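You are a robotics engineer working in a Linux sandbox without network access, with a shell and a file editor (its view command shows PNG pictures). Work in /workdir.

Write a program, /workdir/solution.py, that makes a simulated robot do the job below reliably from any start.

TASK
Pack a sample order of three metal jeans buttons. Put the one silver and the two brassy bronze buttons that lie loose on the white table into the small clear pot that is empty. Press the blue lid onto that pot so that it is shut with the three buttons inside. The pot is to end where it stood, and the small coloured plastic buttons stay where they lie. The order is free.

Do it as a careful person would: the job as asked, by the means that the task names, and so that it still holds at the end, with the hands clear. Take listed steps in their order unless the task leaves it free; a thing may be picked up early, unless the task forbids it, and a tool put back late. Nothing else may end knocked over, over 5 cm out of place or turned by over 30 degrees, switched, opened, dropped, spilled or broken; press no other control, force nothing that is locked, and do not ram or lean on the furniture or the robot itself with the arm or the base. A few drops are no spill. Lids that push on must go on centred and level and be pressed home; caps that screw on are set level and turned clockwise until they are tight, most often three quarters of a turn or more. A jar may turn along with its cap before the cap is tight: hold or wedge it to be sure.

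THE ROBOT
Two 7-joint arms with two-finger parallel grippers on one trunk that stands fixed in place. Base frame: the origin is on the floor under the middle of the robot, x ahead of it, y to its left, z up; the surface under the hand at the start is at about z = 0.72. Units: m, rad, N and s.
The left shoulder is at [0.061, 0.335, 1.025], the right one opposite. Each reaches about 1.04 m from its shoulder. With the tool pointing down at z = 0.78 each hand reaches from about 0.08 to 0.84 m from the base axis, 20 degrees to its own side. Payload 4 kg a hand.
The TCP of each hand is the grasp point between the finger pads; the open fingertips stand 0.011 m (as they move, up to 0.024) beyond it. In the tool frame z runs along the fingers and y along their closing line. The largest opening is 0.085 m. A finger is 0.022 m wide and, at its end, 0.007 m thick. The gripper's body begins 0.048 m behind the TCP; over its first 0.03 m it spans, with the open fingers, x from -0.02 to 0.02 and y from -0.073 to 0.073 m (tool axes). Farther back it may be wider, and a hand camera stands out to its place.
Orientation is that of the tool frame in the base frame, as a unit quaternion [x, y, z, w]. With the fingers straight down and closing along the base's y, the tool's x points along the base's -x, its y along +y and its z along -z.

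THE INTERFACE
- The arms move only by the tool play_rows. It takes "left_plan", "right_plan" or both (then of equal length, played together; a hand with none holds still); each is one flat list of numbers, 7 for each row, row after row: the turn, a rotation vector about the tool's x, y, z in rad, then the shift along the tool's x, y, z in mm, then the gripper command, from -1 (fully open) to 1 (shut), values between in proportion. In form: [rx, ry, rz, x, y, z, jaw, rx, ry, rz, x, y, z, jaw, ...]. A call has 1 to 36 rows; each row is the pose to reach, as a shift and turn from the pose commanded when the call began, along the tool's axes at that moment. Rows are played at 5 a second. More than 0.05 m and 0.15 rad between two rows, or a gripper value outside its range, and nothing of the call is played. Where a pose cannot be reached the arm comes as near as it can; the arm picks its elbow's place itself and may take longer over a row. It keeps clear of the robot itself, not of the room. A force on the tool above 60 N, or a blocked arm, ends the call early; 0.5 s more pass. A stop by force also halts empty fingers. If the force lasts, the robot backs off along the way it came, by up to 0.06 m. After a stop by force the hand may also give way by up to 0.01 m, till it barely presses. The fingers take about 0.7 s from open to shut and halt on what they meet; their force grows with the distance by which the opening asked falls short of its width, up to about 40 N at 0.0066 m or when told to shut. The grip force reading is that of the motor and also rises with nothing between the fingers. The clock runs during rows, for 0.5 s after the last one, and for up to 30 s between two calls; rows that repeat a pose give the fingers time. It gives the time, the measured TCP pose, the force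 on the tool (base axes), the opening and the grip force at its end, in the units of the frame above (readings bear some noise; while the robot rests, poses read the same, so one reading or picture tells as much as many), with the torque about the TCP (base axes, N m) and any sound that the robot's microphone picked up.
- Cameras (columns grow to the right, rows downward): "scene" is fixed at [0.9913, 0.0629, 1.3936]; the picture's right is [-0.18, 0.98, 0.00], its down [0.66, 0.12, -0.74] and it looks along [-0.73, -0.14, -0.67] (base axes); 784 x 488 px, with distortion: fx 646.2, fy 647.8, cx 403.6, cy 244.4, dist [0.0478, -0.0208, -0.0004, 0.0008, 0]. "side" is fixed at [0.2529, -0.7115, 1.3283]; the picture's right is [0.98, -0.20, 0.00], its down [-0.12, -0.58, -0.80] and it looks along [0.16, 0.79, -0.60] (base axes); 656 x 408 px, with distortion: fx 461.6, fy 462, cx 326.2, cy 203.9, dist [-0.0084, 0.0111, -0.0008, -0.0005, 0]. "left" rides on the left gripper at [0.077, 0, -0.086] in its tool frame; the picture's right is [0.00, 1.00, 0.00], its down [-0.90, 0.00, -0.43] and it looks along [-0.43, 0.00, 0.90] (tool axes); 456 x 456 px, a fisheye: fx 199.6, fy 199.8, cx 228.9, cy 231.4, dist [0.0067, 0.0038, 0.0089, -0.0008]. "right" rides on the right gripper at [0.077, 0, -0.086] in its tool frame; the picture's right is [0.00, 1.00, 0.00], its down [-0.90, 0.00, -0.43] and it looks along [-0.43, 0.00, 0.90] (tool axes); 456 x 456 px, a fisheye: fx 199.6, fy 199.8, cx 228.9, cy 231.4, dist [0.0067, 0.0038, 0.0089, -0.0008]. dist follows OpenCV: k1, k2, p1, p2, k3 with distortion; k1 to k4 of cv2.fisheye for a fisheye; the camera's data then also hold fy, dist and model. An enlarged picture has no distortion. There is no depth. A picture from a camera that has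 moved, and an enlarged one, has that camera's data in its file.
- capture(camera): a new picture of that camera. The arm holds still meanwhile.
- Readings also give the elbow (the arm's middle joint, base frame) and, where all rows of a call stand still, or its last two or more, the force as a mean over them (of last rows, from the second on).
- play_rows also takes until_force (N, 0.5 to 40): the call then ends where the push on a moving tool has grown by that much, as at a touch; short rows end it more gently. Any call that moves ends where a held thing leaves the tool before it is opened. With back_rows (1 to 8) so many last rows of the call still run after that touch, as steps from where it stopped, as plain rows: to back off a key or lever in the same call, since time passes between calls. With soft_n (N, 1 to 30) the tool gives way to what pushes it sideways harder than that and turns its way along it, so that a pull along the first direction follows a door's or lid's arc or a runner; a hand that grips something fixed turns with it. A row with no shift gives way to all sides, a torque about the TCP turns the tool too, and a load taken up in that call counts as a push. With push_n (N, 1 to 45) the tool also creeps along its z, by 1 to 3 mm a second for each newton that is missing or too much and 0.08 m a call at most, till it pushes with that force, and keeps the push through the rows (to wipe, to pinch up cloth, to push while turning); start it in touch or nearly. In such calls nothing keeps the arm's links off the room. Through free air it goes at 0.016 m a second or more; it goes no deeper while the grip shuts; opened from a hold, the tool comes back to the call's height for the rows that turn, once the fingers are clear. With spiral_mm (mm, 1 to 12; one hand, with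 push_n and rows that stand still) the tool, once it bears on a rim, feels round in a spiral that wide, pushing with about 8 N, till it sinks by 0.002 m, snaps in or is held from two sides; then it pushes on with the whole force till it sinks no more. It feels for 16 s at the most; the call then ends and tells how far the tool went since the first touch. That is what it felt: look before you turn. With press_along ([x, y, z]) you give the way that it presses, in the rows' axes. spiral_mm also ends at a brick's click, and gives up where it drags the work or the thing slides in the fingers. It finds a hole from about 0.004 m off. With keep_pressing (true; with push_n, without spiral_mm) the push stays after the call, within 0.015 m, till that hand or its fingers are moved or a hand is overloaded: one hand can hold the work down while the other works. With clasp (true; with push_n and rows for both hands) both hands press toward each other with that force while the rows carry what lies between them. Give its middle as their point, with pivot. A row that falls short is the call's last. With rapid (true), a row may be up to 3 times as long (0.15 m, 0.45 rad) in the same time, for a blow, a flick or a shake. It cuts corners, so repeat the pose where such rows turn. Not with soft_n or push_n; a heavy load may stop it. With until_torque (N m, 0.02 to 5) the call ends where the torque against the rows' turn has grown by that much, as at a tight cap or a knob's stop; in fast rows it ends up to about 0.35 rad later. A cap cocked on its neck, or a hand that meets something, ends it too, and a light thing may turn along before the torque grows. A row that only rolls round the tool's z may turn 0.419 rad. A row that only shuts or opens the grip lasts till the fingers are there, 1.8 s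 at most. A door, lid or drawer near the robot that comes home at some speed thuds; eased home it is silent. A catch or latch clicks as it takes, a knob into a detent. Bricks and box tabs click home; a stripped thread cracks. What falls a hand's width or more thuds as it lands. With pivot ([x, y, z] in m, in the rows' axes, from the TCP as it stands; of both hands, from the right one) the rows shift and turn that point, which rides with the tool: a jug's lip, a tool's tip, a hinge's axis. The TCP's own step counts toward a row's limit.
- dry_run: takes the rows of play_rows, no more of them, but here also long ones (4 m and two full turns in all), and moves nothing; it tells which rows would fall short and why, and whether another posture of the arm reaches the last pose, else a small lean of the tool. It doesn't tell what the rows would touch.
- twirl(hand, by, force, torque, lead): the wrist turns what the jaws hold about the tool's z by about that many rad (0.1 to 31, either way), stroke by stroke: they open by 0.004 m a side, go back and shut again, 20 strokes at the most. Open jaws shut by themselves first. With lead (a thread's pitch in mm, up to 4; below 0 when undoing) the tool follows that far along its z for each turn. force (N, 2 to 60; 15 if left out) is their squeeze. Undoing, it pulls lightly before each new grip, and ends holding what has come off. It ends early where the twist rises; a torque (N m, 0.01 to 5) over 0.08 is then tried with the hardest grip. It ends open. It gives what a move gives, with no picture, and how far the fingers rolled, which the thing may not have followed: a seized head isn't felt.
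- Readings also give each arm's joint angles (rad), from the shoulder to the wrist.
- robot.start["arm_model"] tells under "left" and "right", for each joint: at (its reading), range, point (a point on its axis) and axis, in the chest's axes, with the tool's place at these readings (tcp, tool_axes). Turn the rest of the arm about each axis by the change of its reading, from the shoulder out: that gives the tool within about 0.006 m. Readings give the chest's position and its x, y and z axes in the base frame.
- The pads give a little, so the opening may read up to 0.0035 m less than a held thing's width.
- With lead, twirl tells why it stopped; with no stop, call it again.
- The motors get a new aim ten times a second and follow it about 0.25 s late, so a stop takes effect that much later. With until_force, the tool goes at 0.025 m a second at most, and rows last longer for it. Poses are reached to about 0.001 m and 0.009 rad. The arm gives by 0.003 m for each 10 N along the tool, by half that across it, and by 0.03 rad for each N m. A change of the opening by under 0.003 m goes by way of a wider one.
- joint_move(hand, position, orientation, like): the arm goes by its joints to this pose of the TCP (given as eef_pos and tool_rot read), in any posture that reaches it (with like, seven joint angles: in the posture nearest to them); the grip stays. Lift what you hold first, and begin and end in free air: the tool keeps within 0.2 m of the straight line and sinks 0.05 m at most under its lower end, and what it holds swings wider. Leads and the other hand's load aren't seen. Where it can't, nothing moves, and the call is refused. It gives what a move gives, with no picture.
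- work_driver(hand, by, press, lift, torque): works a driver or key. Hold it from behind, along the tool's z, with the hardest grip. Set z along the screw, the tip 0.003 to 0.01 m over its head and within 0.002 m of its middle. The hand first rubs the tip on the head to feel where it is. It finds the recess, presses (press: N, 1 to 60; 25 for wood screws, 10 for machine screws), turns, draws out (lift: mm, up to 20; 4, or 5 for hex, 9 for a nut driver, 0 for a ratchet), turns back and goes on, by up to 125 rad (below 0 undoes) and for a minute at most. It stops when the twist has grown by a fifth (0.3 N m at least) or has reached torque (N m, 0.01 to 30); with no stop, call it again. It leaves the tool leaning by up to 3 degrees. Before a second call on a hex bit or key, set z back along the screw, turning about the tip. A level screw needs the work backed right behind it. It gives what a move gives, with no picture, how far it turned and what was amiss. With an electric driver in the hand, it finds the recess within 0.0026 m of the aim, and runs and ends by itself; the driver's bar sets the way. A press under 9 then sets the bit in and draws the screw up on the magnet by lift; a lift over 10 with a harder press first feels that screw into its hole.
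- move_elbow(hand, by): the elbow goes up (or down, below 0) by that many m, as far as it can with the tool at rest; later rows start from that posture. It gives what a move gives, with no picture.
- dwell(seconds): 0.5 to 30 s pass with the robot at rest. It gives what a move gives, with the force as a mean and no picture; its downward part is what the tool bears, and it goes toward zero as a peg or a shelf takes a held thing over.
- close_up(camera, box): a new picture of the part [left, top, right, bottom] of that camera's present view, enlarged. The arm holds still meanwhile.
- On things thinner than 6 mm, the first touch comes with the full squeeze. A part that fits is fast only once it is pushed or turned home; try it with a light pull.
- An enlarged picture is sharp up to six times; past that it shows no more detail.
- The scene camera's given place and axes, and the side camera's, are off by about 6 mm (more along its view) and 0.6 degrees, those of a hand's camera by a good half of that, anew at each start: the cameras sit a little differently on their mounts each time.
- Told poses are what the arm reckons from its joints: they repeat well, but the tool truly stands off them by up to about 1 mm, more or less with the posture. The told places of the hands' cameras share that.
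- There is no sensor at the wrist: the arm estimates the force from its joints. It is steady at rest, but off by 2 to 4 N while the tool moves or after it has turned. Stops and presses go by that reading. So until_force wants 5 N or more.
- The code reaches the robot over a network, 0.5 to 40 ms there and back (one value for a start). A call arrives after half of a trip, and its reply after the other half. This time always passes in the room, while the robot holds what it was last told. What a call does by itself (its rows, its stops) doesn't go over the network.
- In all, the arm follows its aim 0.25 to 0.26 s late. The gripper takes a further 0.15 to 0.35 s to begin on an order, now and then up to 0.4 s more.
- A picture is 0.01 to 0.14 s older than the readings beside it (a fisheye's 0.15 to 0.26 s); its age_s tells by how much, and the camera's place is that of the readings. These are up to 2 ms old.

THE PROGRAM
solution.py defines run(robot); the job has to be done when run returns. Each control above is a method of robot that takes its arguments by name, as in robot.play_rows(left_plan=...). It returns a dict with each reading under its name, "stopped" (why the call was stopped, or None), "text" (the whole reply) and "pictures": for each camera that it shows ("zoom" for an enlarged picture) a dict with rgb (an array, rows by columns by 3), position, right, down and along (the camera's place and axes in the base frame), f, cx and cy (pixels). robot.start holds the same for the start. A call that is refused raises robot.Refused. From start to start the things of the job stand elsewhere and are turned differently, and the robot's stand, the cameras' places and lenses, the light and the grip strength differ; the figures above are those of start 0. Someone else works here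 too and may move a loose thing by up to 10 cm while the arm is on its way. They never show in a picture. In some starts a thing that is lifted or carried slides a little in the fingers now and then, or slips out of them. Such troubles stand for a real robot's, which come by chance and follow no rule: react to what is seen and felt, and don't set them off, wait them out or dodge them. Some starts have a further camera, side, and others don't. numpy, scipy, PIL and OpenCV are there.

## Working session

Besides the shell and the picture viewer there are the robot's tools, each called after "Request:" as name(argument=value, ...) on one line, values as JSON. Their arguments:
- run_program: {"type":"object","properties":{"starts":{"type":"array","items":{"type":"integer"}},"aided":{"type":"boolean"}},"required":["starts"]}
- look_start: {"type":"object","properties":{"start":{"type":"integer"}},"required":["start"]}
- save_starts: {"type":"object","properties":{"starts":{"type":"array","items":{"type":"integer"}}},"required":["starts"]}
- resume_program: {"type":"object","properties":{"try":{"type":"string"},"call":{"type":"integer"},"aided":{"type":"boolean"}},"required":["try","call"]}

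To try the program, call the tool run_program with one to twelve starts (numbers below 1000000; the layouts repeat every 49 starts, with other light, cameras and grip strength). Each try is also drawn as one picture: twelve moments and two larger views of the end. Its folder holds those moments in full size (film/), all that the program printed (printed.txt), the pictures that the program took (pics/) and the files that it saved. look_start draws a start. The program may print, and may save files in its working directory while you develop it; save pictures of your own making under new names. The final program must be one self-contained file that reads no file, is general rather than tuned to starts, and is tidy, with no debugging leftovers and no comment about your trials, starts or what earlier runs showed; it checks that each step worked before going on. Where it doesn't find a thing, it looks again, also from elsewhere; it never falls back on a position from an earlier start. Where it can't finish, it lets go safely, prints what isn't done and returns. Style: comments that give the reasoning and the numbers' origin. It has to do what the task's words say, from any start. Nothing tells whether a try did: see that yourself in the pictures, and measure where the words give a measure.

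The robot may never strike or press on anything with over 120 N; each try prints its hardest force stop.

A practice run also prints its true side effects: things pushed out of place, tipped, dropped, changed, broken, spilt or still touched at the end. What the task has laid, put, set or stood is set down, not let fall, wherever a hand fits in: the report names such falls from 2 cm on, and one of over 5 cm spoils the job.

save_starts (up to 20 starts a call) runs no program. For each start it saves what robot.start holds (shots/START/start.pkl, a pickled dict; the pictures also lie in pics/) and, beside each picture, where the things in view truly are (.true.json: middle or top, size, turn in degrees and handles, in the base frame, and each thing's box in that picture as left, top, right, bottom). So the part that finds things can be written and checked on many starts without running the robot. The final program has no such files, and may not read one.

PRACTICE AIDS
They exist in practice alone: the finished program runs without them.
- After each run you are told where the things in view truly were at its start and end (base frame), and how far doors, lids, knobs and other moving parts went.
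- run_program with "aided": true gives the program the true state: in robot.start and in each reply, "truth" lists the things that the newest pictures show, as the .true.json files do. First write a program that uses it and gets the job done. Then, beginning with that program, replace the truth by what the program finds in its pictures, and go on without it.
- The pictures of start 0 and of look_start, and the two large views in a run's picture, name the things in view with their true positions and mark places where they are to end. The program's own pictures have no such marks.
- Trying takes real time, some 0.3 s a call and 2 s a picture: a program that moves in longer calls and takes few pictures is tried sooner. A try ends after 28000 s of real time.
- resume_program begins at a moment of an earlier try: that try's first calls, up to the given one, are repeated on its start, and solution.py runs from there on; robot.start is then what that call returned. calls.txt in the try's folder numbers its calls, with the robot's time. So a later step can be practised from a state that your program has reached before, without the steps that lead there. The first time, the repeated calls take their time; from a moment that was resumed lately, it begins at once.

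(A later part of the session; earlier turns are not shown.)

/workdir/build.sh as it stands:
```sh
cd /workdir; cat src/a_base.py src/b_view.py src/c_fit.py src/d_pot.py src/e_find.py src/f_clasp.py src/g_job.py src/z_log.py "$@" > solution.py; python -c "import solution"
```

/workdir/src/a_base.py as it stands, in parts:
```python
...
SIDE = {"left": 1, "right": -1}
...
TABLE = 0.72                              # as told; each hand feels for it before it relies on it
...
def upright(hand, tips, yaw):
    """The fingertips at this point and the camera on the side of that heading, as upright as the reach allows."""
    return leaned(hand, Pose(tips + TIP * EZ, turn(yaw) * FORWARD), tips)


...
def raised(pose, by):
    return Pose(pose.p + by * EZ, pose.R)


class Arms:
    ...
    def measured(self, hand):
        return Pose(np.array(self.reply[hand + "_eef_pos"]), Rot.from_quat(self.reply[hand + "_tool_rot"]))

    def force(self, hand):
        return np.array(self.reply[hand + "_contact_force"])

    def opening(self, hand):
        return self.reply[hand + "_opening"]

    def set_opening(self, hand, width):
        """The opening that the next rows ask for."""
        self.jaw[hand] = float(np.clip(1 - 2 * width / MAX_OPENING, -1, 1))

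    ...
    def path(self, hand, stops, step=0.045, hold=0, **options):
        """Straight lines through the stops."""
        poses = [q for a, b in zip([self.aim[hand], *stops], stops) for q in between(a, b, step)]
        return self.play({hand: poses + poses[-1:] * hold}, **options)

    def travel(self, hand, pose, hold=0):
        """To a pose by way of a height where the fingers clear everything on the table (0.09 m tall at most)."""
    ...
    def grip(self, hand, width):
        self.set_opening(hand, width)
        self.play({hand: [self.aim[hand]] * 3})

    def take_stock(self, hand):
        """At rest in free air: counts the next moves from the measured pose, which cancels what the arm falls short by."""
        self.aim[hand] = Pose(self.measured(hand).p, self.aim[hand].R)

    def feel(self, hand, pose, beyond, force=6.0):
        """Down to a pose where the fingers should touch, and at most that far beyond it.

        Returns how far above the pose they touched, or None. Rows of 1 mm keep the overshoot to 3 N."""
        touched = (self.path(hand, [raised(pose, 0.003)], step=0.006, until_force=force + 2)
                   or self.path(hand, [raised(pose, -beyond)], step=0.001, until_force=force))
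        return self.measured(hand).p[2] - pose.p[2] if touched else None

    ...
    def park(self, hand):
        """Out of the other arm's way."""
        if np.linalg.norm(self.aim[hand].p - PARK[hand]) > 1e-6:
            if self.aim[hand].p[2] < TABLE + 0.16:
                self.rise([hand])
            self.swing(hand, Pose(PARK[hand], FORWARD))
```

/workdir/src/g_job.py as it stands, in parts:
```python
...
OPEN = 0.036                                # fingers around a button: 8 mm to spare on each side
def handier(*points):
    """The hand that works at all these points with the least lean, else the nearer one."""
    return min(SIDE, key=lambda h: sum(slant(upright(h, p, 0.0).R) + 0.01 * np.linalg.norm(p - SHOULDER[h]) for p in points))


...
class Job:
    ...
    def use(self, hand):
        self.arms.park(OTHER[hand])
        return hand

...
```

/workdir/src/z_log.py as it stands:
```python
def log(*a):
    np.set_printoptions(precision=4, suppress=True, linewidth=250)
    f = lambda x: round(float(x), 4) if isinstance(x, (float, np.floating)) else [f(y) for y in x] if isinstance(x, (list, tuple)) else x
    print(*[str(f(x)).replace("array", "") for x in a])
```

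```bash
cd /workdir && cat src/e_find.py src/f_clasp.py
```

```text
# ---------------------------------------------------------------- searching the table
def ground(middle, half, cell, height):
    """A level grid of points around the middle; the first index runs along x."""
    half = np.broadcast_to(half, 2)
    x, y = np.meshgrid(*[m + np.arange(-h, h, cell) for m, h in zip(middle, half)], indexing="ij")
    return np.stack([x, y, np.full_like(x, height)], -1)


def from_above(view, grid):
    """The picture laid onto the grid; NaN where it shows nothing, or only at over 60 degrees from the vertical."""
    position, axes = view.frame()
    rays = grid - position
    rays /= np.linalg.norm(rays, axis=-1, keepdims=True)
    image = view.sample(view.project(grid))
    image[(rays[..., 2] > -0.5) | (rays @ axes[:, 2] < 0.5)] = np.nan
    return image


def table_colour(image):
    """The white table's colour in this picture: it is the commonest bright thing."""
    colours = image[np.isfinite(image[..., 0])]
    if len(colours) == 0:
        return np.full(3, 255.0)
    return np.median(colours[colours[:, 1] >= np.percentile(colours[:, 1], 60)], 0)


def blobs(mask):
    labels, count = ndimage.label(mask)
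    return [np.argwhere(labels[box] == k + 1) + [s.start for s in box] for k, box in enumerate(ndimage.find_objects(labels))]


def lid_candidates(view, grid):
    """Blue patches of the lid's size and shape, as (likeness, pose), the best first."""
    cell = grid[1, 0, 0] - grid[0, 0, 0]
    image = from_above(view, grid)
    red, green, blue = np.moveaxis(np.nan_to_num(image / table_colour(image)), -1, 0)
    mask = ndimage.binary_opening((blue - red > 0.2 * blue) & (blue - green > 0.13 * blue) & (blue > 0.2), iterations=2)
    found = []
    for cells in blobs(ndimage.binary_fill_holes(mask)):
        points = grid[tuple(cells.T)][:, :2].astype(np.float32)
        middle, sides, degrees = cv2.minAreaRect(points)
        # Rounded corners leave out 4 % of the square; a slanted view adds up to 0.01 m of the lid's side.
        miss = max(abs(np.array(sides) - 0.102)) / 0.02 + abs(len(cells) * cell ** 2 / 0.01 - 1) / 0.3
        if miss < 1.5:
            found.append((1.6 - miss, Pose(np.r_[middle, TABLE], turn(quarter(np.radians(degrees))))))
    return sorted(found, key=lambda f: -f[0])


def relative(image):
    """Against the table's colour, as logs of ratios: brightness, and tint (real part red, imaginary part blue)."""
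    red, green, blue = np.moveaxis(np.log(image + 4) - np.log(table_colour(image) + 4), -1, 0)
    return green, red - green + 1j * (blue - green)


def edge_field(tone, faint):
    """Edges as complex numbers, squared so that light-to-dark and dark-to-light count alike.

    A step of `faint` per cell counts half, and none counts more than 1."""
    slope = np.nan_to_num(ndimage.sobel(tone, 0) + 1j * ndimage.sobel(tone, 1)) / 8
    return slope ** 2 / (abs(slope) ** 2 + faint ** 2)


def match(field, cells, normals):
    """For each place, how well the edges follow an outline that is centred there: 1 at best."""
    reach = abs(cells).max()
    template = np.zeros((2 * reach + 1,) * 2, complex)
    np.add.at(template, tuple(cells.T + reach), normals ** 2 / len(cells))
    return sum(cv2.filter2D(part(field).astype(np.float32), -1, part(template).astype(np.float32),
                            borderType=cv2.BORDER_CONSTANT) for part in (np.real, np.imag))


def pot_candidates(view, grid):
    """Places where faint edges line up to all four sides of a rim, as (score, pose)."""
    cell = grid[1, 0, 0] - grid[0, 0, 0]
    tone, tint = relative(from_above(view, grid))
    # A clear pot leaves the table's colour nearly as it is, unlike the lid, the paper or the floor.
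    clear = ndimage.binary_erosion((tone > -0.7) & (ndimage.uniform_filter(np.nan_to_num(abs(tint)), 3) < 0.09))
    field = ndimage.gaussian_filter(edge_field(tone, 0.007) * clear, 0.001 / cell)
    angles, rims = np.radians(np.arange(-45, 45, 4)), []
    for angle in angles:
        points, normals = (turn(angle).apply(v) for v in POT_EDGE)
        rims.append((np.rint(points[:, :2] / cell).astype(int), normals[:, 0] + 1j * normals[:, 1]))
    scores = [match(field, *rim) for rim in rims]
    best, which = np.max(scores, 0), np.argmax(scores, 0)
    found = []
    for i, j in np.argwhere((best == ndimage.maximum_filter(best, int(0.015 / cell))) & (best > 0.1)):
        cells, normals = rims[which[i, j]]
        agree = (ndimage.map_coordinates(field, (cells + [i, j]).T, order=0) / normals ** 2).real
        # The weaker half of its eight stretches: two creases that cross make a corner, but no rim.
        score = np.sort([part.mean() for part in np.array_split(agree, 8)])[:4].mean()
        found.append((score, Pose(grid[i, j].copy(), turn(angles[which[i, j]]))))
    return sorted([f for f in found if f[0] > 0.1], key=lambda f: -f[0])


def spots(tone, cell):
    """Where the picture is darker than the table would be there without anything under 0.03 m, and that table."""
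    tone = np.nan_to_num(tone, nan=-3.0)
    # A median keeps the edges of shadows and of big things.
    around = cv2.medianBlur(np.clip(tone * 64 + 200, 0, 255).astype(np.uint8), int(0.04 / cell) | 1) / 64 - 200 / 64
    return ndimage.binary_closing((tone - around < -0.2) & (around > -0.9), iterations=round(0.003 / cell)), around


def button_candidates(view, grid):
    """Small things that lie alone on the table, as (weight, pose)."""
    cell = grid[1, 0, 0] - grid[0, 0, 0]
    tone, tint = relative(from_above(view, grid))
    mask, around = spots(tone, cell)
    ring = np.exp(2j * np.pi * np.arange(24) / 24)
    found = []
    for cells in blobs(mask):
        middle, radius = cv2.minEnclosingCircle(cells.astype(np.float32))
        if not 0.005 < radius * cell < 0.019 or len(cells) < 0.25 * np.pi * radius ** 2:
            continue
        at = np.array([ring.real, ring.imag]) * (radius + 0.005 / cell) + np.array(middle)[:, None]
        free = np.mean((ndimage.map_coordinates(tone, at, order=0, cval=-3) > around[tuple(cells[0])] - 0.25)
                       & (ndimage.map_coordinates(abs(tint), at, order=0) < 0.1))
        # Less free table around it: a button at the table's edge, but more often the corner of something big.
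        weight = 1.0 if free > 0.8 else 0.3 if free > 0.55 else 0.0
        # Plastic is green or magenta, and print is smaller and paler than a button: they go to the end of the queue.
        if metal(middle_tint(tint[tuple(cells.T)]), 0.08) is None:
            weight *= 0.1
        if len(cells) * cell ** 2 < 0.00014:
            weight *= 0.4
        found.append((weight, Pose(np.r_[grid[0, 0, :2] + np.array(middle) * cell, TABLE], turn(0))))
    return [f for f in found if f[0] > 0]


def middle_tint(tints):
    return np.median(tints.real) + 1j * np.median(tints.imag)


def metal(tint, slack=0.0):
    """Silver mirrors the grey room. Bronze lacks blue and has a little more red than green."""
    if abs(tint) < 0.16 + slack:
        return "silver"
    if tint.imag < -0.2 + slack and -0.05 - slack < tint.real < -0.7 * tint.imag + slack:
        return "bronze"
    return None


Button = namedtuple("Button", "p kind across")      # across: the heading of its full width if it lies on its side


def buttons_in(view, middle, half):
    """The jeans buttons that a close view shows around a place, the nearest first."""
    cell = 0.0004
    grid = ground(middle[:2], half + 0.012, cell, TABLE + 0.002)        # the height of a cap's edge
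    tone, tint = relative(from_above(view, grid))
    field = ndimage.gaussian_filter(edge_field(ndimage.gaussian_filter(np.nan_to_num(tone), 0.7), 0.03), 0.5)
    ring = np.exp(2j * np.pi * np.arange(120) / 120)
    radii = np.arange(0.006, 0.0112, 0.0004)
    scores = np.array([match(field, np.rint(np.column_stack([ring.real, ring.imag]) * r / cell).astype(int), ring)
                       for r in radii])
    best = scores.max(0)
    dark = ndimage.binary_fill_holes(spots(tone, cell)[0])
    found = []
    for i, j in np.argwhere((best == ndimage.maximum_filter(best, int(0.016 / cell))) & (best > 0.7)):
        distance, radius = np.linalg.norm(grid - grid[i, j], axis=-1), radii[np.argmax(scores[:, i, j])]
        kind = metal(middle_tint(tint[distance < 0.006]))
        dark &= distance > radius + 0.002
        # The plastic buttons are 13 and 14 mm across, the loose bronze ones 17, the silver one 20.
        if kind and 0.0076 < radius < (0.0094 if kind == "bronze" else 0.0112):
            found.append(Button(np.r_[grid[i, j, :2], TABLE], kind, None))
    # One that fell may lie on its side: as wide as ever one way, 11 mm or more the other.
    for cells in blobs(ndimage.binary_opening(dark, iterations=4)):
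        centre, sides, degrees = cv2.minAreaRect(grid[tuple(cells.T)][:, :2].astype(np.float32))
        kind = metal(middle_tint(tint[tuple(cells.T)]))
        whole = cells.min() > 2 and cells.max() < len(grid) - 3
        if kind and whole and 0.015 < max(sides) < 0.026 and min(sides) > 0.009 and np.nanstd(tone[tuple(cells.T)]) > 0.12:
            found.append(Button(np.r_[centre, TABLE], kind, np.radians(degrees + (90 if sides[1] > sides[0] else 0))))
    return sorted([b for b in found if abs(b.p - middle)[:2].max() < half], key=lambda b: np.linalg.norm(b.p - middle))


def floor_is_bare(view, pot):
    """Whether nothing dark or coloured, of half a small button's size or more, lies in the pot."""
    cell = 0.001
    grid = ground(pot.p[:2], 0.06, cell, TABLE + 0.004)
    tone, tint = relative(from_above(view, grid))
    inside = abs(pot.R.inv().apply(grid.reshape(-1, 3) - pot.p)[:, :2]).max(1).reshape(tone.shape) < 0.034
    odd = ndimage.binary_opening((spots(tone, cell)[0] | (abs(tint) > 0.3)) & inside, iterations=2)
    return odd.sum() * cell ** 2 < 0.00007


def vote(candidates, radius):
    """Merges the (weight, pose) candidates of several views; the best supported come first."""
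    groups = []
    for weight, pose in sorted(candidates, key=lambda c: -c[0]):
        group = next((g for g in groups if np.linalg.norm(g[1].p - pose.p) < radius), None)
        if group:
            group[0] += weight
        else:
            groups.append([weight, pose])
    return sorted(groups, key=lambda g: -g[0])


# ---------------------------------------------------------------- holding the lid
# The lid is wider than a hand opens, so the two shut hands hold it between them.
SQUEEZE = -0.004            # each hand aims this far into the lid's side; the arms' give turns that into 7 N
LOOSE = 0.008               # the gap to the lid's side as the hands come and go
STATIONS = (0.115, 0.04)    # the lid this far short of the pot: the cameras see all of the rim, then its far part
SEAT = RIM - 0.005          # the foot of a lid that lies on the pot, not yet pressed


def side_grip(side, tilt, lean):
    """A hand's pose in the lid's frame: tilted outward, so that the two hands clear each other, and leaned to the robot.

    The end of the shut fingers meets the lid's side along one edge, centred, and stays 0.8 mm above the lid's foot."""
    outward, ahead = np.array([0.0, side, 0.0]), np.array([1.0, 0.0, 0.0])
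    up, x = np.cos(lean) * EZ - np.sin(lean) * ahead, np.cos(lean) * ahead + np.sin(lean) * EZ
    z, inward = -np.sin(tilt) * outward - np.cos(tilt) * up, -np.cos(tilt) * outward + np.sin(tilt) * up
    lowest = 0.0008 + 2 * TIP_HALF[1] * np.sin(tilt) * np.cos(lean)
    length = min(2 * TIP_HALF[0], (0.009 - lowest) / max(np.sin(lean), 1e-3))
    contact = outward * LID_HALF + EZ * (lowest + length / 2 * np.sin(lean))
    return Pose(contact - x * (length / 2 - TIP_HALF[0]) - inward * TIP_HALF[1] - z * TIP,
                Rot.from_matrix(np.column_stack([x, np.cross(z, x), z])))


def short_of(target, distance, height):
    """A level pose of the lid on its way to the target."""
    return Pose(np.r_[(target.p - target.R.apply([distance, 0.0, 0.0]))[:2], height], target.R)


def plan_clasps(lid, pot):
    """Ways to take the lid to the pot, as (grips, target), the easiest first."""
    plans = []
    for k in range(-1, 2):
        yaw = quarter(heading(pot.R)) + k * np.pi / 2
        if abs(yaw) > np.radians(68):       # turned farther, one hand gets in front of the other
            continue
        target = Pose(np.r_[pot.p[:2], SEAT], turn(yaw))
        frames = [lid, short_of(target, STATIONS[0], RIM), target]
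        total, grips = np.degrees(yaw) ** 2 / 8, {}
        for hand, side in SIDE.items():
            options = []
            for tilt, lean in itertools.product(range(10, 41, 5), range(0, 41, 5)):
                grip = side_grip(side, np.radians(tilt), np.radians(lean))
                spans = [stretch(hand, chain(frame, grip)) for frame in frames]
                beyond = max(0.0, max(spans) - REACH[1], REACH[0] - min(spans))
                options.append(((tilt - 25) ** 2 + (lean - 20) ** 2 / 2 + (beyond * 1000) ** 2, grip))
            cost, grips[hand] = min(options, key=lambda o: o[0])
            total += cost
        plans.append((total, grips, target))
    return [plan[1:] for plan in sorted(plans, key=lambda plan: plan[0])]


class Clasp:
    """Both hands at the lid's sides. `frame` is where they mean the lid to be; pictures tell where it is."""

    def __init__(self, arms, grips, frame):
        self.arms, self.grips, self.frame, self.gap = arms, grips, frame, LOOSE

    def hands(self, frame, gap):
        return {h: chain(frame, Pose(g.p + [0.0, SIDE[h] * gap, 0.0], g.R)) for h, g in self.grips.items()}

    def points(self, frame):
        return np.concatenate([hand_points(pose) for pose in self.hands(frame, LOOSE).values()])

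    def set_gap(self, gap):
        self.arms.move(self.hands(self.frame, gap), step=0.002, hold=1)
        self.gap = gap

    def carry(self, *frames, step=0.02):
        """Both hands as one, through these poses of the lid."""
        way = [f for a, b in zip([self.frame, *frames], frames) for f in between(a, b, step, 0.06)] + [frames[-1]] * 2
        self.arms.play({h: [self.hands(f, self.gap)[h] for f in way] for h in SIDE})
        self.frame = frames[-1]

    def steer(self, seen, *wanted, step=0.02):
        """Takes the lid from the pose where it was seen through the wanted ones."""
        offset = chain(inverse(seen), self.frame)
        self.carry(*[chain(pose, offset) for pose in wanted], step=step)

    def lag(self):
        """How far the fingertips are, on average, from where they were sent."""
        tip = Pose(TIP * EZ, Rot.identity())
        return np.mean([chain(self.arms.measured(h), tip).p - chain(self.arms.aim[h], tip).p for h in SIDE], 0)
```

```bash
cd /workdir && cat src/g_job.py src/z_log.py
```

```text
# ---------------------------------------------------------------- the job
ORDER = ["silver", "bronze", "bronze"]
WORKSPACE = ((0.55, -0.12), (0.4, 0.55))    # middle and half sizes of the table that the arms can reach
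SURVEY = {"left": [(0.64, 0.05), (0.36, 0.08)], "right": [(0.64, -0.25), (0.36, -0.17), (0.36, -0.42)]}
# Headings and leans from which a hand's camera looks at the lid to find how it sits on its mount.
CALIBRATION = [(80, (0.0, 0.0)), (0, (0.35, 0.0)), (0, (0.0, 0.25)), (-80, (-0.3, 0.0)), (-140, (0.0, 0.0)), (-20, (0.0, -0.4))]
OPEN = 0.036                                # fingers around a button: 8 mm to spare on each side


def handier(*points):
    """The hand that works at all these points with the least lean, else the nearer one."""
    return min(SIDE, key=lambda h: sum(slant(upright(h, p, 0.0).R) + 0.01 * np.linalg.norm(p - SHOULDER[h]) for p in points))


def nearest(candidates, point, within):
    """The pose of the best (weight, pose) candidate that lies near the point, or None."""
    return next((pose for _, pose in candidates if np.linalg.norm((pose.p - point)[:2]) < within), None)


class Job:
    def __init__(self, robot):
        self.robot = robot
        self.arms = Arms(robot)
        self.eyes = Eyes(self.arms)
        self.views, self.surveys = [View(p) for p in robot.start["pictures"].values()], 0
        self.lid = self.pot = None
        self.calibrated, self.packed, self.places = set(), [], []
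        self.shut = False

    def missing(self):
        wanted = list(ORDER)
        for button in self.packed:
            if button.kind in wanted:
                wanted.remove(button.kind)
        return wanted

    def use(self, hand):
        self.arms.park(OTHER[hand])
        return hand

    # ------------------------------------------------------------ finding things
    def survey(self):
        """New pictures of the whole table, each time from other places."""
        shift = np.array([(0.0, 0.0), (0.07, -0.12), (0.02, 0.11)][self.surveys % 3])
        self.surveys += 1
        views = []
        for hand in SIDE:
            self.use(hand)
            for spot in SURVEY[hand]:
                eye = np.r_[spot + shift, TABLE + 0.286]
                self.arms.travel(hand, leaned(hand, Pose(eye - FORWARD.apply(CAMERA), FORWARD), eye), hold=2)
                views.append(self.eyes.wide(hand))
            self.arms.park(hand)
        self.views = views + self.eyes.fixed()
        grid = ground(*WORKSPACE, 0.0015, TABLE + 0.003)
        self.places = [pose.p for weight, pose in vote([c for v in views for c in button_candidates(v, grid)], 0.012)
                       if weight >= 0.6]

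    def search(self, finder, height):
        grid = ground(*WORKSPACE, 0.002, height)
        return [pose for _, pose in vote([c for view in self.views for c in finder(view, grid)], 0.03)]

    def measure_lid(self, hand, near):
        """The lid, if it lies flat on the table within 0.14 m of that place; else None."""
        self.arms.travel(self.use(hand), viewpoint(hand, near, 0.22), hold=2)
        guess = nearest(lid_candidates(self.eyes.wide(hand), ground(near[:2], 0.22, 0.002, TABLE + 0.005)), near, 0.14)
        if guess is None:
            return None
        view = self.eyes.look_from(hand, viewpoint(hand, guess.p, 0.22), guess.p, 0.085)
        sight = Sight(view, lid_edges, guess, standing(), [Unknown(0, 0.0005 if hand in self.calibrated else 0.004)])
        fit([sight], [0.01, 0.004, 0.002])
        return sight.pose if sight.support > 0.8 else None

    def find_lid(self, hand):
        """Looks where it was, then where the pictures of the table show it, then in new pictures."""
        self.lid = self.lid and self.measure_lid(hand, self.lid.p)
        for renew in (False, True, True):
            if self.lid is None and renew:
                self.survey()
            for guess in [] if self.lid else self.search(lid_candidates, TABLE + 0.005)[:2]:
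                self.lid = self.lid or self.measure_lid(hand, guess.p)
        if self.lid is None:
            raise Trouble("the lid is not to be seen lying on the table")

    def calibrate(self, hand):
        """The camera's mounting error (some 4 mm) is what makes the lid look the same from all sides."""
        self.find_lid(hand)
        shift, mount, sights = standing(), Unknown(0.006, 0.0035), []
        for degrees, lean in CALIBRATION:
            pose = viewpoint(hand, self.lid.p, 0.22, np.radians(degrees) * SIDE[hand], lean)
            view = self.eyes.look_from(hand, pose, self.lid.p, 0.085)
            sights.append(Sight(view, lid_edges, self.lid, shift, [mount, arm_error()]))
        fit(sights, [0.012, 0.005, 0.002, 0.002])
        log("calibrate", hand, np.degrees(mount.x[:3]), mount.x[3:] * 1000, [s.support for s in sights], sights[0].pose.p)
        if min(s.support for s in sights) < 0.7:
            raise Trouble("the lid did not lie still while the camera was checked on it")
        self.eyes.fix[hand] = self.eyes.fix[hand] + mount.x
        self.lid = sights[0].pose
        self.calibrated.add(hand)

    def sight_pot(self, hand, guess):
        """The rim from where the hand is now, if it is within a few millimetres of the guess; else None."""
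        view = self.eyes.close(hand, guess.p, 0.08)
        sight = Sight(view, rim_edges, guess, standing(), [Unknown(0, 0.0005)])
        fit([sight], [0.006, 0.003, 0.0015])
        log("pot", hand, sight.pose.p, np.degrees(heading(sight.pose.R)), sight.support)
        return sight if sight.support > 0.7 else None

    def spot_pot(self, hand, near, within):
        """The rim from where the hand is now: at its last pose, else wherever a wide picture shows it nearby."""
        sight = self.sight_pot(hand, near)
        if sight is None:
            guess = nearest(pot_candidates(self.eyes.wide(hand), ground(near.p[:2], within + 0.07, 0.0015, RIM)), near.p, within)
            sight = guess and self.sight_pot(hand, guess)
        return sight

    def measure_pot(self, near, within):
        """From above, with one hand and then the other: a camera may be too dazzled by the table to show the rim."""
        first = handier(near.p)
        for hand in (first, OTHER[first]):
            self.arms.travel(self.use(hand), viewpoint(hand, near.p, 0.19, bearing(hand, near.p) / 2), hold=2)
            sight = self.spot_pot(hand, near, within)
            if sight and np.linalg.norm(sight.pose.p - near.p) > 0.02:
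                self.arms.travel(hand, viewpoint(hand, sight.pose.p, 0.19, bearing(hand, near.p) / 2), hold=2)
                sight = self.sight_pot(hand, sight.pose)
            if sight:
                return sight
        return None

    def find_pot(self):
        self.survey()
        for guess in self.search(pot_candidates, RIM)[:4]:
            sight = self.measure_pot(guess, 0.13)
            if sight and floor_is_bare(sight.view, sight.pose):
                self.pot = sight.pose
                return
            if sight:                       # what lies in another pot is not loose
                self.places = [p for p in self.places if np.linalg.norm((p - sight.pose.p)[:2]) > 0.06]
        raise Trouble("no empty pot is to be seen")

    def inspect_pot(self):
        """Where the pot is now (somebody may have moved it by 0.1 m), and what lies in it."""
        sight = self.measure_pot(self.pot, 0.13)
        if sight is None:
            raise Trouble("the pot is not to be seen")
        self.pot = sight.pose
        self.packed = [b for b in buttons_in(sight.view, self.pot.p, 0.045) if clearance(self.pot, b.p[None]) < -0.005]
        log("packed", self.packed)

    # ------------------------------------------------------------ the buttons
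    def grasp_heading(self, hand, button):
        """Square to the table's near edge, since a button may lie right on it, unless the lean or the pot forbids it."""
        natural = bearing(hand, button.p)
        if button.across is not None:
            return natural + quarter((button.across + np.pi / 2 - natural) / 2) * 2

        def cost(yaw):
            pose = upright(hand, button.p, yaw)
            uneven = abs(pose.R.apply([0.0, 1.0, 0.0])[2])      # one finger would meet the table before the other
            return abs(yaw) + 50 * uneven + 500 * max(0.0, 0.008 - clearance(self.pot, hand_points(pose, OPEN)))

        return min([natural, *np.radians(np.arange(-90, 91, 15))], key=cost)

    def find_button(self, hand, place):
        """A missing button at that place or, if somebody moved it, up to 0.13 m from it; else None."""
        for _ in range(2):
            self.arms.set_opening(hand, OPEN)
            view = self.eyes.look_from(hand, upright(hand, place + 0.09 * EZ, bearing(hand, place) / 2), place, 0.05)
            seen = [b for b in buttons_in(view, place, 0.025) if clearance(self.pot, b.p[None]) > 0]
            log("button", hand, place, seen)
            if seen:
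                return next((b for b in seen if b.kind in self.missing()), None)
            found = button_candidates(self.eyes.wide(hand), ground(place[:2], 0.16, 0.0015, TABLE + 0.003))
            known = [*self.places, place]
            guess = nearest([c for c in found if c[0] == 1 and min(np.linalg.norm(c[1].p - p) for p in known) > 0.015
                             and clearance(self.pot, c[1].p[None]) > 0], place, 0.13)
            if guess is None:
                return None
            place = guess.p
        return None

    def pick(self, hand, button):
        arms, yaw = self.arms, self.grasp_heading(hand, button)
        hover = raised(upright(hand, button.p, yaw), 0.03)
        arms.path(hand, [raised(hover, 0.06), hover], hold=2)
        seen = buttons_in(self.eyes.close(hand, button.p, 0.035), button.p, 0.012)
        log("hover", seen)
        if not seen:
            raise Trouble("the button is no longer under the hand")
        arms.take_stock(hand)
        pose = upright(hand, seen[0].p, yaw)
        # The cap's edge is only 2 mm high, so a leaning finger takes it near its lower corner.
        rise = pose.R.apply([1.0, 0.0, 0.0])
        pose = Pose(pose.p + rise * [1, 1, 0] * np.clip(0.04 * rise[2], -0.006, 0.006) + TIP_HALF[0] * abs(rise[2]) * EZ, pose.R)
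        # At this opening the fingers are 1.2 mm shorter than they will be on the button.
        height = arms.feel(hand, raised(pose, -0.0012), 0.004)
        log("touch", height, arms.force(hand), np.degrees(slant(pose.R)))
        if height is None or height > 0.003:
            raise Trouble("the fingers did not come down on the table")
        arms.path(hand, [raised(arms.aim[hand], 0.0016)])
        arms.grip(hand, 0.0)
        width = arms.opening(hand)
        log("grip", width, arms.measured(hand).p - pose.p, arms.force(hand))
        arms.path(hand, [raised(pose, 0.016)], step=0.008)
        log("lifted", arms.opening(hand))
        if not 0.005 < arms.opening(hand) < 0.023:
            raise Trouble("the fingers missed the button")

    def free_spot(self, yaw):
        """A place on the pot's floor, on its middle line: there the knuckles fit inside the rim."""
        spots = [np.r_[self.pot.p[:2], POT_FLOOR] + turn(yaw).apply([d, 0.0, 0.0]) for d in np.linspace(0.021, -0.021, 15)]
        return max(spots, key=lambda s: min([np.linalg.norm((s - b.p)[:2]) for b in self.packed], default=0.0))

    def deliver(self, hand):
        """Carries the button low, so that it takes no harm if it slips, and sets it down in the pot."""
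        arms = self.arms
        for _ in range(3):
            natural = bearing(hand, self.pot.p)
            yaw = natural + quarter(heading(self.pot.R) - natural)
            # Here the camera is right over the pot and the fingers are beside it, just above the rim.
            station = upright(hand, short_of(Pose(self.pot.p, turn(yaw)), CAMERA[0], RIM + 0.004).p, yaw)
            start, stops = arms.aim[hand], []
            # Within 0.19 m the hand keeps above the rim, in case somebody has moved the pot this way.
            way = [p for p in between(start, station, 0.01) if np.linalg.norm((p.p - self.pot.p)[:2]) > 0.19]
            corner = way[-1] if way else start
            stops = [Pose(np.r_[corner.p[:2], z], corner.R) for z in (start.p[2], station.p[2])]
            arms.path(hand, [*stops, station], step=0.03, hold=2)
            sight = self.spot_pot(hand, self.pot, 0.13)
            if sight is None:
                raise Trouble("the pot is not where it was")
            shifted, self.pot = np.linalg.norm(sight.pose.p - self.pot.p), sight.pose
            if shifted < 0.01:
                break
        log("station", arms.opening(hand))
        if arms.opening(hand) < 0.005:
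            raise Trouble("the button slipped out")
        arms.take_stock(hand)
        down = upright(hand, self.free_spot(yaw), yaw)
        # A leaning hand stops higher, by as much as its outer knuckle (0.045 m out) is lower.
        down = raised(down, 0.002 + 0.045 * np.sin(slant(down.R)))
        over = Pose(down.p + down.R.apply(EZ) * (station.p[2] - down.p[2]) / down.R.apply(EZ)[2], down.R)
        arms.path(hand, [over], step=0.02)
        arms.path(hand, [down], step=0.006, until_force=7)
        log("down", arms.measured(hand).p - down.p, arms.opening(hand))
        if arms.measured(hand).p[2] > down.p[2] + 0.012:
            raise Trouble("the hand did not get into the pot")
        arms.grip(hand, arms.opening(hand) + 0.008)
        arms.path(hand, [over, raised(over, 0.02)], step=0.02)

    def pack_button(self):
        if not self.places:
            self.survey()
            self.inspect_pot()
        while self.places and self.missing():
            place = self.places.pop(0)
            if clearance(self.pot, place[None]) < 0:
                continue
            hand = self.use(handier(place, np.r_[self.pot.p[:2], POT_FLOOR]))
            button = self.find_button(hand, place)
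            if button:
                self.places.insert(0, button.p)         # after a mishap, the search begins here
                self.pick(hand, button)
                self.deliver(hand)
                self.places.pop(0)
                self.inspect_pot()
                return
        if self.missing():
            raise Trouble("no further loose button is to be seen")

    # ------------------------------------------------------------ the lid
    def make_room(self, clasp):
        """Slides the lid toward the robot under one fingertip, till the hands fit at its sides."""
        shifts = [np.array([-d, 0.0, 0.0]) for d in np.arange(0.04, 0.2, 0.01)]
        shift = next((s for s in shifts if clearance(self.pot, clasp.points(Pose(self.lid.p + s, self.lid.R))) > 0.02), shifts[-1])
        hand = self.use(handier(self.lid.p, self.lid.p + shift))
        top = upright(hand, self.lid.p + LID_HEIGHT * EZ, np.pi / 2 * -SIDE[hand] * 0)
        self.arms.set_opening(hand, 0.0)
        self.arms.travel(hand, raised(top, 0.02))
        if self.arms.feel(hand, top, 0.003) is None:
            raise Trouble("the lid was not under the finger")
        pressed = raised(self.arms.aim[hand], -0.0015)
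        self.arms.path(hand, [pressed, Pose(pressed.p + shift, pressed.R), Pose(pressed.p + shift + 0.03 * EZ, pressed.R)], step=0.012)
        self.lid = Pose(self.lid.p + shift, self.lid.R)

    def sight_lid(self, guess, errors):
        """Sights of the lid in both hands' cameras; it may be tilted."""
        shift = Unknown(0.1, 0.01)
        return [Sight(self.eyes.close(h, guess.p, 0.075), lid_edges, guess, shift, errors[h]) for h in SIDE]

    def see_lid(self, guess, errors, others=()):
        sights = self.sight_lid(guess, errors)
        fit([*others, *sights], [0.01, 0.004, 0.002, 0.0015])
        log("lid", sights[0].pose.p - guess.p, np.degrees((guess.R.inv() * sights[0].pose.R).as_rotvec()), [s.support for s in [*others, *sights]])
        # The fingers hide three tenths of the outline.
        if min(s.support for s in sights) < 0.4:
            raise Trouble("the lid is not between the hands")
        return sights[0].pose

    def take_lid(self):
        """Returns the clasp that holds the lid a little above the table, and where the lid is to go."""
        arms = self.arms
        for _ in range(3):
            self.find_lid(handier(self.lid.p))
            self.lid = Pose(self.lid.p, turn(quarter(heading(self.lid.R))))
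            plans = plan_clasps(self.lid, self.pot)
            clasp = Clasp(arms, plans[0][0], self.lid)
            log("room", clearance(self.pot, clasp.points(self.lid)))
            if clearance(self.pot, clasp.points(self.lid)) > 0.006:
                break
            self.make_room(clasp)
        else:
            raise Trouble("there is no room for the hands at the lid")
        for hand in SIDE:
            arms.set_opening(hand, 0.0)
            arms.park(hand)
        for grips, target in plans:
            clasp = Clasp(arms, grips, raised(self.lid, 0.05))
            way = [clasp.hands(f, LOOSE) for f in (clasp.frame, self.lid, clasp.frame, short_of(target, STATIONS[0], RIM), target)]
            if arms.reachable({h: [hands[h] for hands in way] for h in SIDE}):
                break
            log("unreachable", np.degrees(heading(target.R)))
        arms.move(clasp.hands(raised(self.lid, 0.12), 0.05))
        arms.move(clasp.hands(clasp.frame, LOOSE), step=0.03, hold=2)
        errors = {h: [Unknown(0.002, 0.001)] for h in SIDE}
        seen = self.see_lid(self.lid, errors)
        self.lid = Pose(np.r_[seen.p[:2], TABLE], turn(heading(seen.R)))
        clasp.carry(raised(self.lid, 0.01), self.lid, step=0.01)
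        clasp.set_gap(SQUEEZE)
        clasp.carry(raised(self.lid, 0.02), step=0.008)
        return clasp, target

    def lay_lid(self, clasp, target):
        """Brings the lid over the pot by sight and lowers it; true if it went down level over the rim."""
        station = short_of(target, STATIONS[0], TABLE + 0.03)
        way = between(clasp.frame, station, 0.01)
        if min(clearance(self.pot, np.concatenate([clasp.points(f), place(f, LID_EDGE[0])])) for f in way) > 0.01:
            clasp.carry(station)
        else:
            clasp.carry(*[Pose(np.r_[f.p[:2], RIM + 0.01], f.R) for f in (clasp.frame, station)])
        mounts, shift = {h: Unknown(0.003, 0.001) for h in SIDE}, standing()
        pot, rims, guess = Pose(self.pot.p, target.R), [], clasp.frame
        for k, distance in enumerate(STATIONS):
            errors = {h: [mounts[h], Unknown(0.0005, 0.0003)] for h in SIDE}
            rims += [Sight(self.eyes.close(h, pot.p, 0.075), rim_edges, pot, shift, errors[h]) for h in SIDE]
            fit(rims, [0.005, 0.003])
            seen = self.see_lid(guess, errors, rims)
            target = rims[0].pose
            log("pot", target.p, np.degrees(heading(target.R)), clasp.lag())
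            if max(s.support for s in rims[-2:]) < (0.6, 0.2)[k]:
                raise Trouble("the pot is not where it was")
            lag = clasp.lag()
            guess = short_of(target, STATIONS[1] if k == 0 else 0.0, RIM + 0.004)
            clasp.steer(seen, short_of(target, distance, RIM + 0.004), guess, step=0.012)
        log("lag", clasp.lag() - lag)
        seat = short_of(target, 0.0, SEAT + 0.0005)
        clasp.steer(guess, seat, step=0.0015)
        log("lag", clasp.lag() - lag, [self.arms.force(h) for h in SIDE])
        seen = self.see_lid(seat, errors)
        self.pot = target
        return slant(seen.R) < np.radians(2) and seen.p[2] < SEAT + 0.002

    def press_lid(self):
        arms = self.arms
        hand = self.use(handier(self.pot.p))
        top = upright(hand, np.r_[self.pot.p[:2], SEAT + LID_HEIGHT], bearing(hand, self.pot.p))
        arms.travel(hand, raised(top, 0.02), hold=1)
        before = arms.feel(hand, top, 0.004)
        heard = len(arms.sounds)
        arms.path(hand, [raised(top, -0.016)], step=0.001, until_force=25)
        log("press", before, arms.measured(hand).p - top.p, arms.force(hand), arms.sounds[heard:])
        arms.path(hand, [raised(top, 0.01)], step=0.004, hold=1)
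        after = arms.feel(hand, top, 0.005)
        log("after", after)
        arms.path(hand, [raised(top, 0.03)], step=0.01)
        self.shut = any("snap" in s for s in arms.sounds[heard:])

    def close_pot(self):
        clasp, target = self.take_lid()
        ok = self.lay_lid(clasp, target)
        log("seated", ok)
        clasp.set_gap(LOOSE)
        clasp.carry(raised(clasp.frame, 0.06))
        self.arms.move(clasp.hands(raised(clasp.frame, 0.06), 0.05))
        if not ok:
            raise Trouble("the lid did not seat")
        self.press_lid()

    # ------------------------------------------------------------ all together
    def next_step(self):
        for hand in SIDE:
            if hand not in self.calibrated:
                return self.calibrate(hand)
        if self.pot is None:
            return self.find_pot()
        return self.pack_button() if self.missing() else self.close_pot()


def run(robot):
    job = Job(robot)
    for hand in SIDE:
        job.arms.park(hand)
    try:
        while not job.shut:
            job.next_step()
    except Trouble as trouble:
        log("TROUBLE", trouble)
    for hand in SIDE:
        job.arms.park(hand)


def log(*a):
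    np.set_printoptions(precision=4, suppress=True, linewidth=250)
    f = lambda x: round(float(x), 4) if isinstance(x, (float, np.floating)) else [f(y) for y in x] if isinstance(x, (list, tuple)) else x
    print(*[str(f(x)).replace("array", "") for x in a])
```

```bash
cd /workdir && ls runs | tail -8 && cat runs/016_start0/printed.txt; echo ------; cat runs/016_start5/printed.txt; cat dv.py mont.py summ.py showd.py
```

```text
014_start24
014_start26
014_start3
014_start5
014_start9
015_start2
016_start0
016_start5
calibrate left [-0.01   -0.1549 -0.1964] [-0.4068  1.2695  2.3289] [1.0, 1.0, 1.0, 1.0, 1.0, 1.0] [0.5697 0.2001 0.72  ]
calibrate right [-0.39   -0.5042 -0.304 ] [-0.4949  1.3911  1.8713] [1.0, 1.0, 1.0, 1.0, 1.0, 1.0] [0.5717 0.2003 0.72  ]
pot right [ 0.5777 -0.0522  0.765 ] -17.9724 1.0
button left [0.3825 0.0676 0.72  ] [[([0.3799, 0.0666, 0.72  ]), 'silver', None]]
hover [[([0.3795, 0.0674, 0.72  ]), 'silver', None]]
touch 0.0 [ 0.6 -0.1 -0.1] 0.0
grip 0.006 [ 0.0013 -0.0007  0.0042] [0.5 2.1 7.2]
lifted 0.006
pot left [ 0.5757 -0.0519  0.765 ] -17.7054 0.9512
station 0.006
down [ 0.     -0.0005  0.003 ] 0.006
pot right [ 0.5776 -0.0525  0.765 ] -18.0947 1.0
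packed [[([ 0.597 , -0.0591,  0.72  ]), 'silver', None]]
button right [ 0.4163 -0.3167  0.72  ] [[([ 0.4153, -0.3193,  0.72  ]), 'bronze', None]]
hover [[([ 0.4153, -0.3197,  0.72  ]), 'bronze', None]]
touch 0.0004 [0.3 0.2 1.3] 0.0
grip 0.0159 [0.0003 0.     0.0004] [0.6 0.  0.6]
lifted 0.0159
pot right [ 0.5783 -0.0513  0.765 ] -18.1653 0.9878
station 0.0159
down [-0.0005 -0.0007 -0.0004] 0.0159
pot right [ 0.5777 -0.0518  0.765 ] -18.106 0.9939
packed [[([ 0.5847, -0.0328,  0.72  ]), 'bronze', None], [([ 0.5971, -0.0584,  0.72  ]), 'silver', None]]
button left [0.4583 0.113  0.72  ] [[([0.4565, 0.1124, 0.72  ]), 'bronze', None]]
hover [[([0.4561, 0.1128, 0.72  ]), 'bronze', None]]
touch 0.0003 [-0.6  0.3  0.4] 0.0
grip 0.0164 [ 0.     -0.0002  0.0004] [-0.1 -0.2  0.2]
lifted 0.0164
pot left [ 0.5759 -0.0514  0.765 ] -17.9532 0.9329
station 0.0164
down [0.0007 0.0001 0.0005] 0.0164
pot right [ 0.5776 -0.052   0.765 ] -18.0457 1.0
packed [[([ 0.5846, -0.033 ,  0.72  ]), 'bronze', None], [([ 0.597 , -0.0586,  0.72  ]), 'silver', None], [([ 0.5578, -0.0446,  0.72  ]), 'bronze', None]]
room 0.0395
lid [ 0.0011 -0.0005  0.0008] [-0.0429  0.207  -0.0826] [0.8261, 0.8152]
lid [0.0002 0.0001 0.0004] [ 0.843   0.8201 -1.0139] [0.9146, 0.9146, 0.6902, 0.712]
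pot [ 0.5768 -0.0518  0.765 ] -17.9778 [ 0.0004  0.0001 -0.0008]
lid [ 0.0001 -0.0001  0.0003] [-0.1014 -0.0022  0.1321] [0.9146, 0.9085, 0.4329, 0.4329, 0.6957, 0.712]
pot [ 0.5768 -0.0521  0.765 ] -18.0008 [ 0.0005 -0.0001 -0.0008]
lag [ 0.0003  0.0005 -0.0002]
lag [0.0014 0.0006 0.0033] [([3.1, 4.6, 4.4]), ([-4.5, -3.8,  6. ])]
lid [0.001  0.0001 0.0039] [-2.733   2.5429 -0.0632] [0.6957, 0.7011]
seated False
TROUBLE the lid did not seat
------
calibrate left [-0.1265  0.2392 -0.0083] [ 1.2671  1.23   -3.0893] [1.0, 1.0, 0.9891, 1.0, 1.0, 1.0] [0.5201 0.1501 0.72  ]
calibrate right [-0.4602  0.0135 -0.25  ] [-2.1384  0.2277  4.2609] [1.0, 1.0, 1.0, 1.0, 1.0, 1.0] [0.5198 0.1509 0.72  ]
pot right [ 0.6476 -0.1177  0.765 ] 11.946 1.0
button right [ 0.3398 -0.1921  0.72  ] [[([ 0.3387, -0.1951,  0.72  ]), 'bronze', None]]
hover [[([ 0.3384, -0.1951,  0.72  ]), 'bronze', None]]
touch 0.0005 [-0.4  2.2 -0.1] 0.0
grip 0.0067 [0.0007 0.0012 0.0043] [-1.5  1.1 11.2]
lifted 0.0067
pot right [ 0.6479 -0.1177  0.765 ] 12.154 0.9451
station 0.0067
down [ 0.0004 -0.0005  0.0033] 0.0067
pot right [ 0.6477 -0.1178  0.765 ] 12.0923 0.5671
pot right [ 0.6476 -0.1178  0.765 ] 12.1153 0.9146
packed [[([ 0.6674, -0.1136,  0.72  ]), 'bronze', None]]
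button right [0.3885 0.0433 0.72  ] [[([0.3859, 0.0439, 0.72  ]), 'bronze', None]]
hover [[([0.3855, 0.0431, 0.72  ]), 'bronze', None]]
touch 0.0005 [ 1.8 -0.3  0.3] 0.0
grip 0.0056 [0.0013 0.0004 0.005 ] [ 0.6 -2.9  6.2]
lifted 0.0056
TROUBLE stopped in row 12 (right hand): the held thing left the tool; the commanded pose is now the measured one
import pickle,glob,sys,time,numpy as np
from showd import sheet
def load(parts):
    g={}
    exec(compile(''.join(open('src/'+p+'.py').read() for p in parts),'sol','exec'),g); return g
def sets():
    for f in sorted(glob.glob('runs/01[34]_start*/data.pkl'),key=lambda f:int(f.split('start')[1].split('/')[0])):
        yield int(f.split('start')[1].split('/')[0]),pickle.load(open(f,'rb'))
def tru(d,n):
    return [t for t in d['truth'] if t['name']==n]
def pic(d):
    from scipy.spatial.transform import Rotation as Rot
    p=dict(d['pic']); p['position']=d['tool'][0]+Rot.from_quat(d['tool'][1]).apply([0.077,0,-0.086]); return p
import sys,glob
from PIL import Image, ImageDraw
def mont(files,out,cols=3,w=520):
    ims=[Image.open(f).convert('RGB') for f in files]
    h=max(int(i.height*w/i.width) for i in ims)
    rows=(len(ims)+cols-1)//cols
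    W=Image.new('RGB',(cols*w,rows*h))
    for k,(i,f) in enumerate(zip(ims,files)):
        i=i.resize((w,int(i.height*w/i.width)),Image.LANCZOS)
        ImageDraw.Draw(i).text((3,3),'/'.join(f.split('/')[-3::2]),fill=(255,0,0))
        W.paste(i,(k%cols*w,k//cols*h))
    W.save(out)
if __name__=='__main__':
    mont(sys.argv[4:],sys.argv[1],int(sys.argv[2]),int(sys.argv[3]))
import json,glob,pickle,sys
from PIL import Image
import numpy as np
def truth(s):
    T={}
    for f in glob.glob(f'shots/{s}/pics/*.true.json'):
        for t in json.load(open(f))['things']:
            T[(t['name'],tuple(t.get('centre',t.get('top',[0]))))]=t
    return list(T.values())
if __name__=='__main__':
  for s in range(30):
    d=pickle.load(open(f'shots/{s}/start.pkl','rb'))
    print('==',s,d['left_eef_pos'],d['right_eef_pos'],d['left_tool_rot'],d['chest position'],list(d['pictures']), d['pictures']['scene']['position'], d['pictures']['scene']['rgb'].shape,d['pictures']['left']['rgb'].shape,d['pictures']['left']['f'],d['pictures']['left']['model'])
    for t in sorted(truth(s),key=lambda t:t['name']):
        print('   ',t['name'],t.get('centre'),t.get('size'),t.get('yaw'),t.get('tilt'),t.get('foot_top_z'))
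import pickle,sys,numpy as np
from PIL import Image,ImageDraw
def sheet(ims,out,cols,w,labels=None):
    rows=(len(ims)+cols-1)//cols; W=Image.new('RGB',(cols*w,rows*w))
    for k,a in enumerate(ims):
        i=Image.fromarray(np.clip(a,0,255).astype(np.uint8)).convert('RGB'); s=w/max(i.size); i=i.resize((int(i.width*s),int(i.height*s)),Image.LANCZOS)
        if labels: ImageDraw.Draw(i).text((3,3),str(labels[k]),fill=(255,0,0))
        W.paste(i,(k%cols*w,k//cols*w))
    W.save(out)
if __name__=='__main__':
    D=pickle.load(open(sys.argv[1]+'/data.pkl','rb'))
    sheet([d['pic']['rgb'] for d in D],'v/a.png',7,260,[d['tag']+' '+d['hand'] for d in D])
```

```bash
cd /workdir && cat > x1.py <<'EOF'


def run(robot):
    job = Job(robot); arms = job.arms
    for hand in SIDE: arms.park(hand)
    def truth():
        return robot.capture(camera="scene")["truth"]
    T = truth()
    names = sorted({t["name"] for t in T}); log(names)
    btn = [t for t in T if "jeans" in t["name"] or "silver" in t["name"] or "bronze" in t["name"]]
    btn = [t for t in btn if t["centre"][0] < 0.6]
    for t in btn:
        p = np.r_[t["centre"][:2], TABLE]; name = t["name"]
        hand = job.use(handier(p))
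        log(name, hand, p, t["size"])
        for dz, dy in [(1.6, 0), (1.6, 2), (0.8, 0), (0.8, 2), (0, 0), (0, 2), (-0.8, 2), (0, -4), (0.4, 4)]:
            arms.set_opening(hand, OPEN)
            pose = upright(hand, p + [0, dy / 1000, 0], 0.0)
            arms.travel(hand, raised(pose, 0.02), hold=1)
            arms.take_stock(hand)
            h = arms.feel(hand, raised(pose, -0.0012), 0.004)
            f0 = arms.force(hand)
            arms.path(hand, [raised(arms.aim[hand], dz / 1000)])
            arms.grip(hand, 0.0)
            w, d, f = arms.opening(hand), arms.measured(hand).p - pose.p, arms.force(hand)
            arms.path(hand, [raised(pose, 0.004)], step=0.008)
            w2 = arms.opening(hand)
            arms.path(hand, [raised(pose, 0.0008 if w2 > 0.012 else 0.004)], step=0.008)
            arms.grip(hand, OPEN)
            arms.path(hand, [raised(pose, 0.02)])
            near = min(truth(), key=lambda q: np.linalg.norm(np.array(q.get("centre", [9, 9, 9]))[:2] - p[:2]))
            if np.linalg.norm(np.array(near["centre"][:2]) - p[:2]) < 0.02: p = np.r_[near["centre"][:2], TABLE]
            log(dz, dy, h, "w", w, w2, d * 1000, f[2])
EOF
sh build.sh x1.py
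```

```text
(no output)
```

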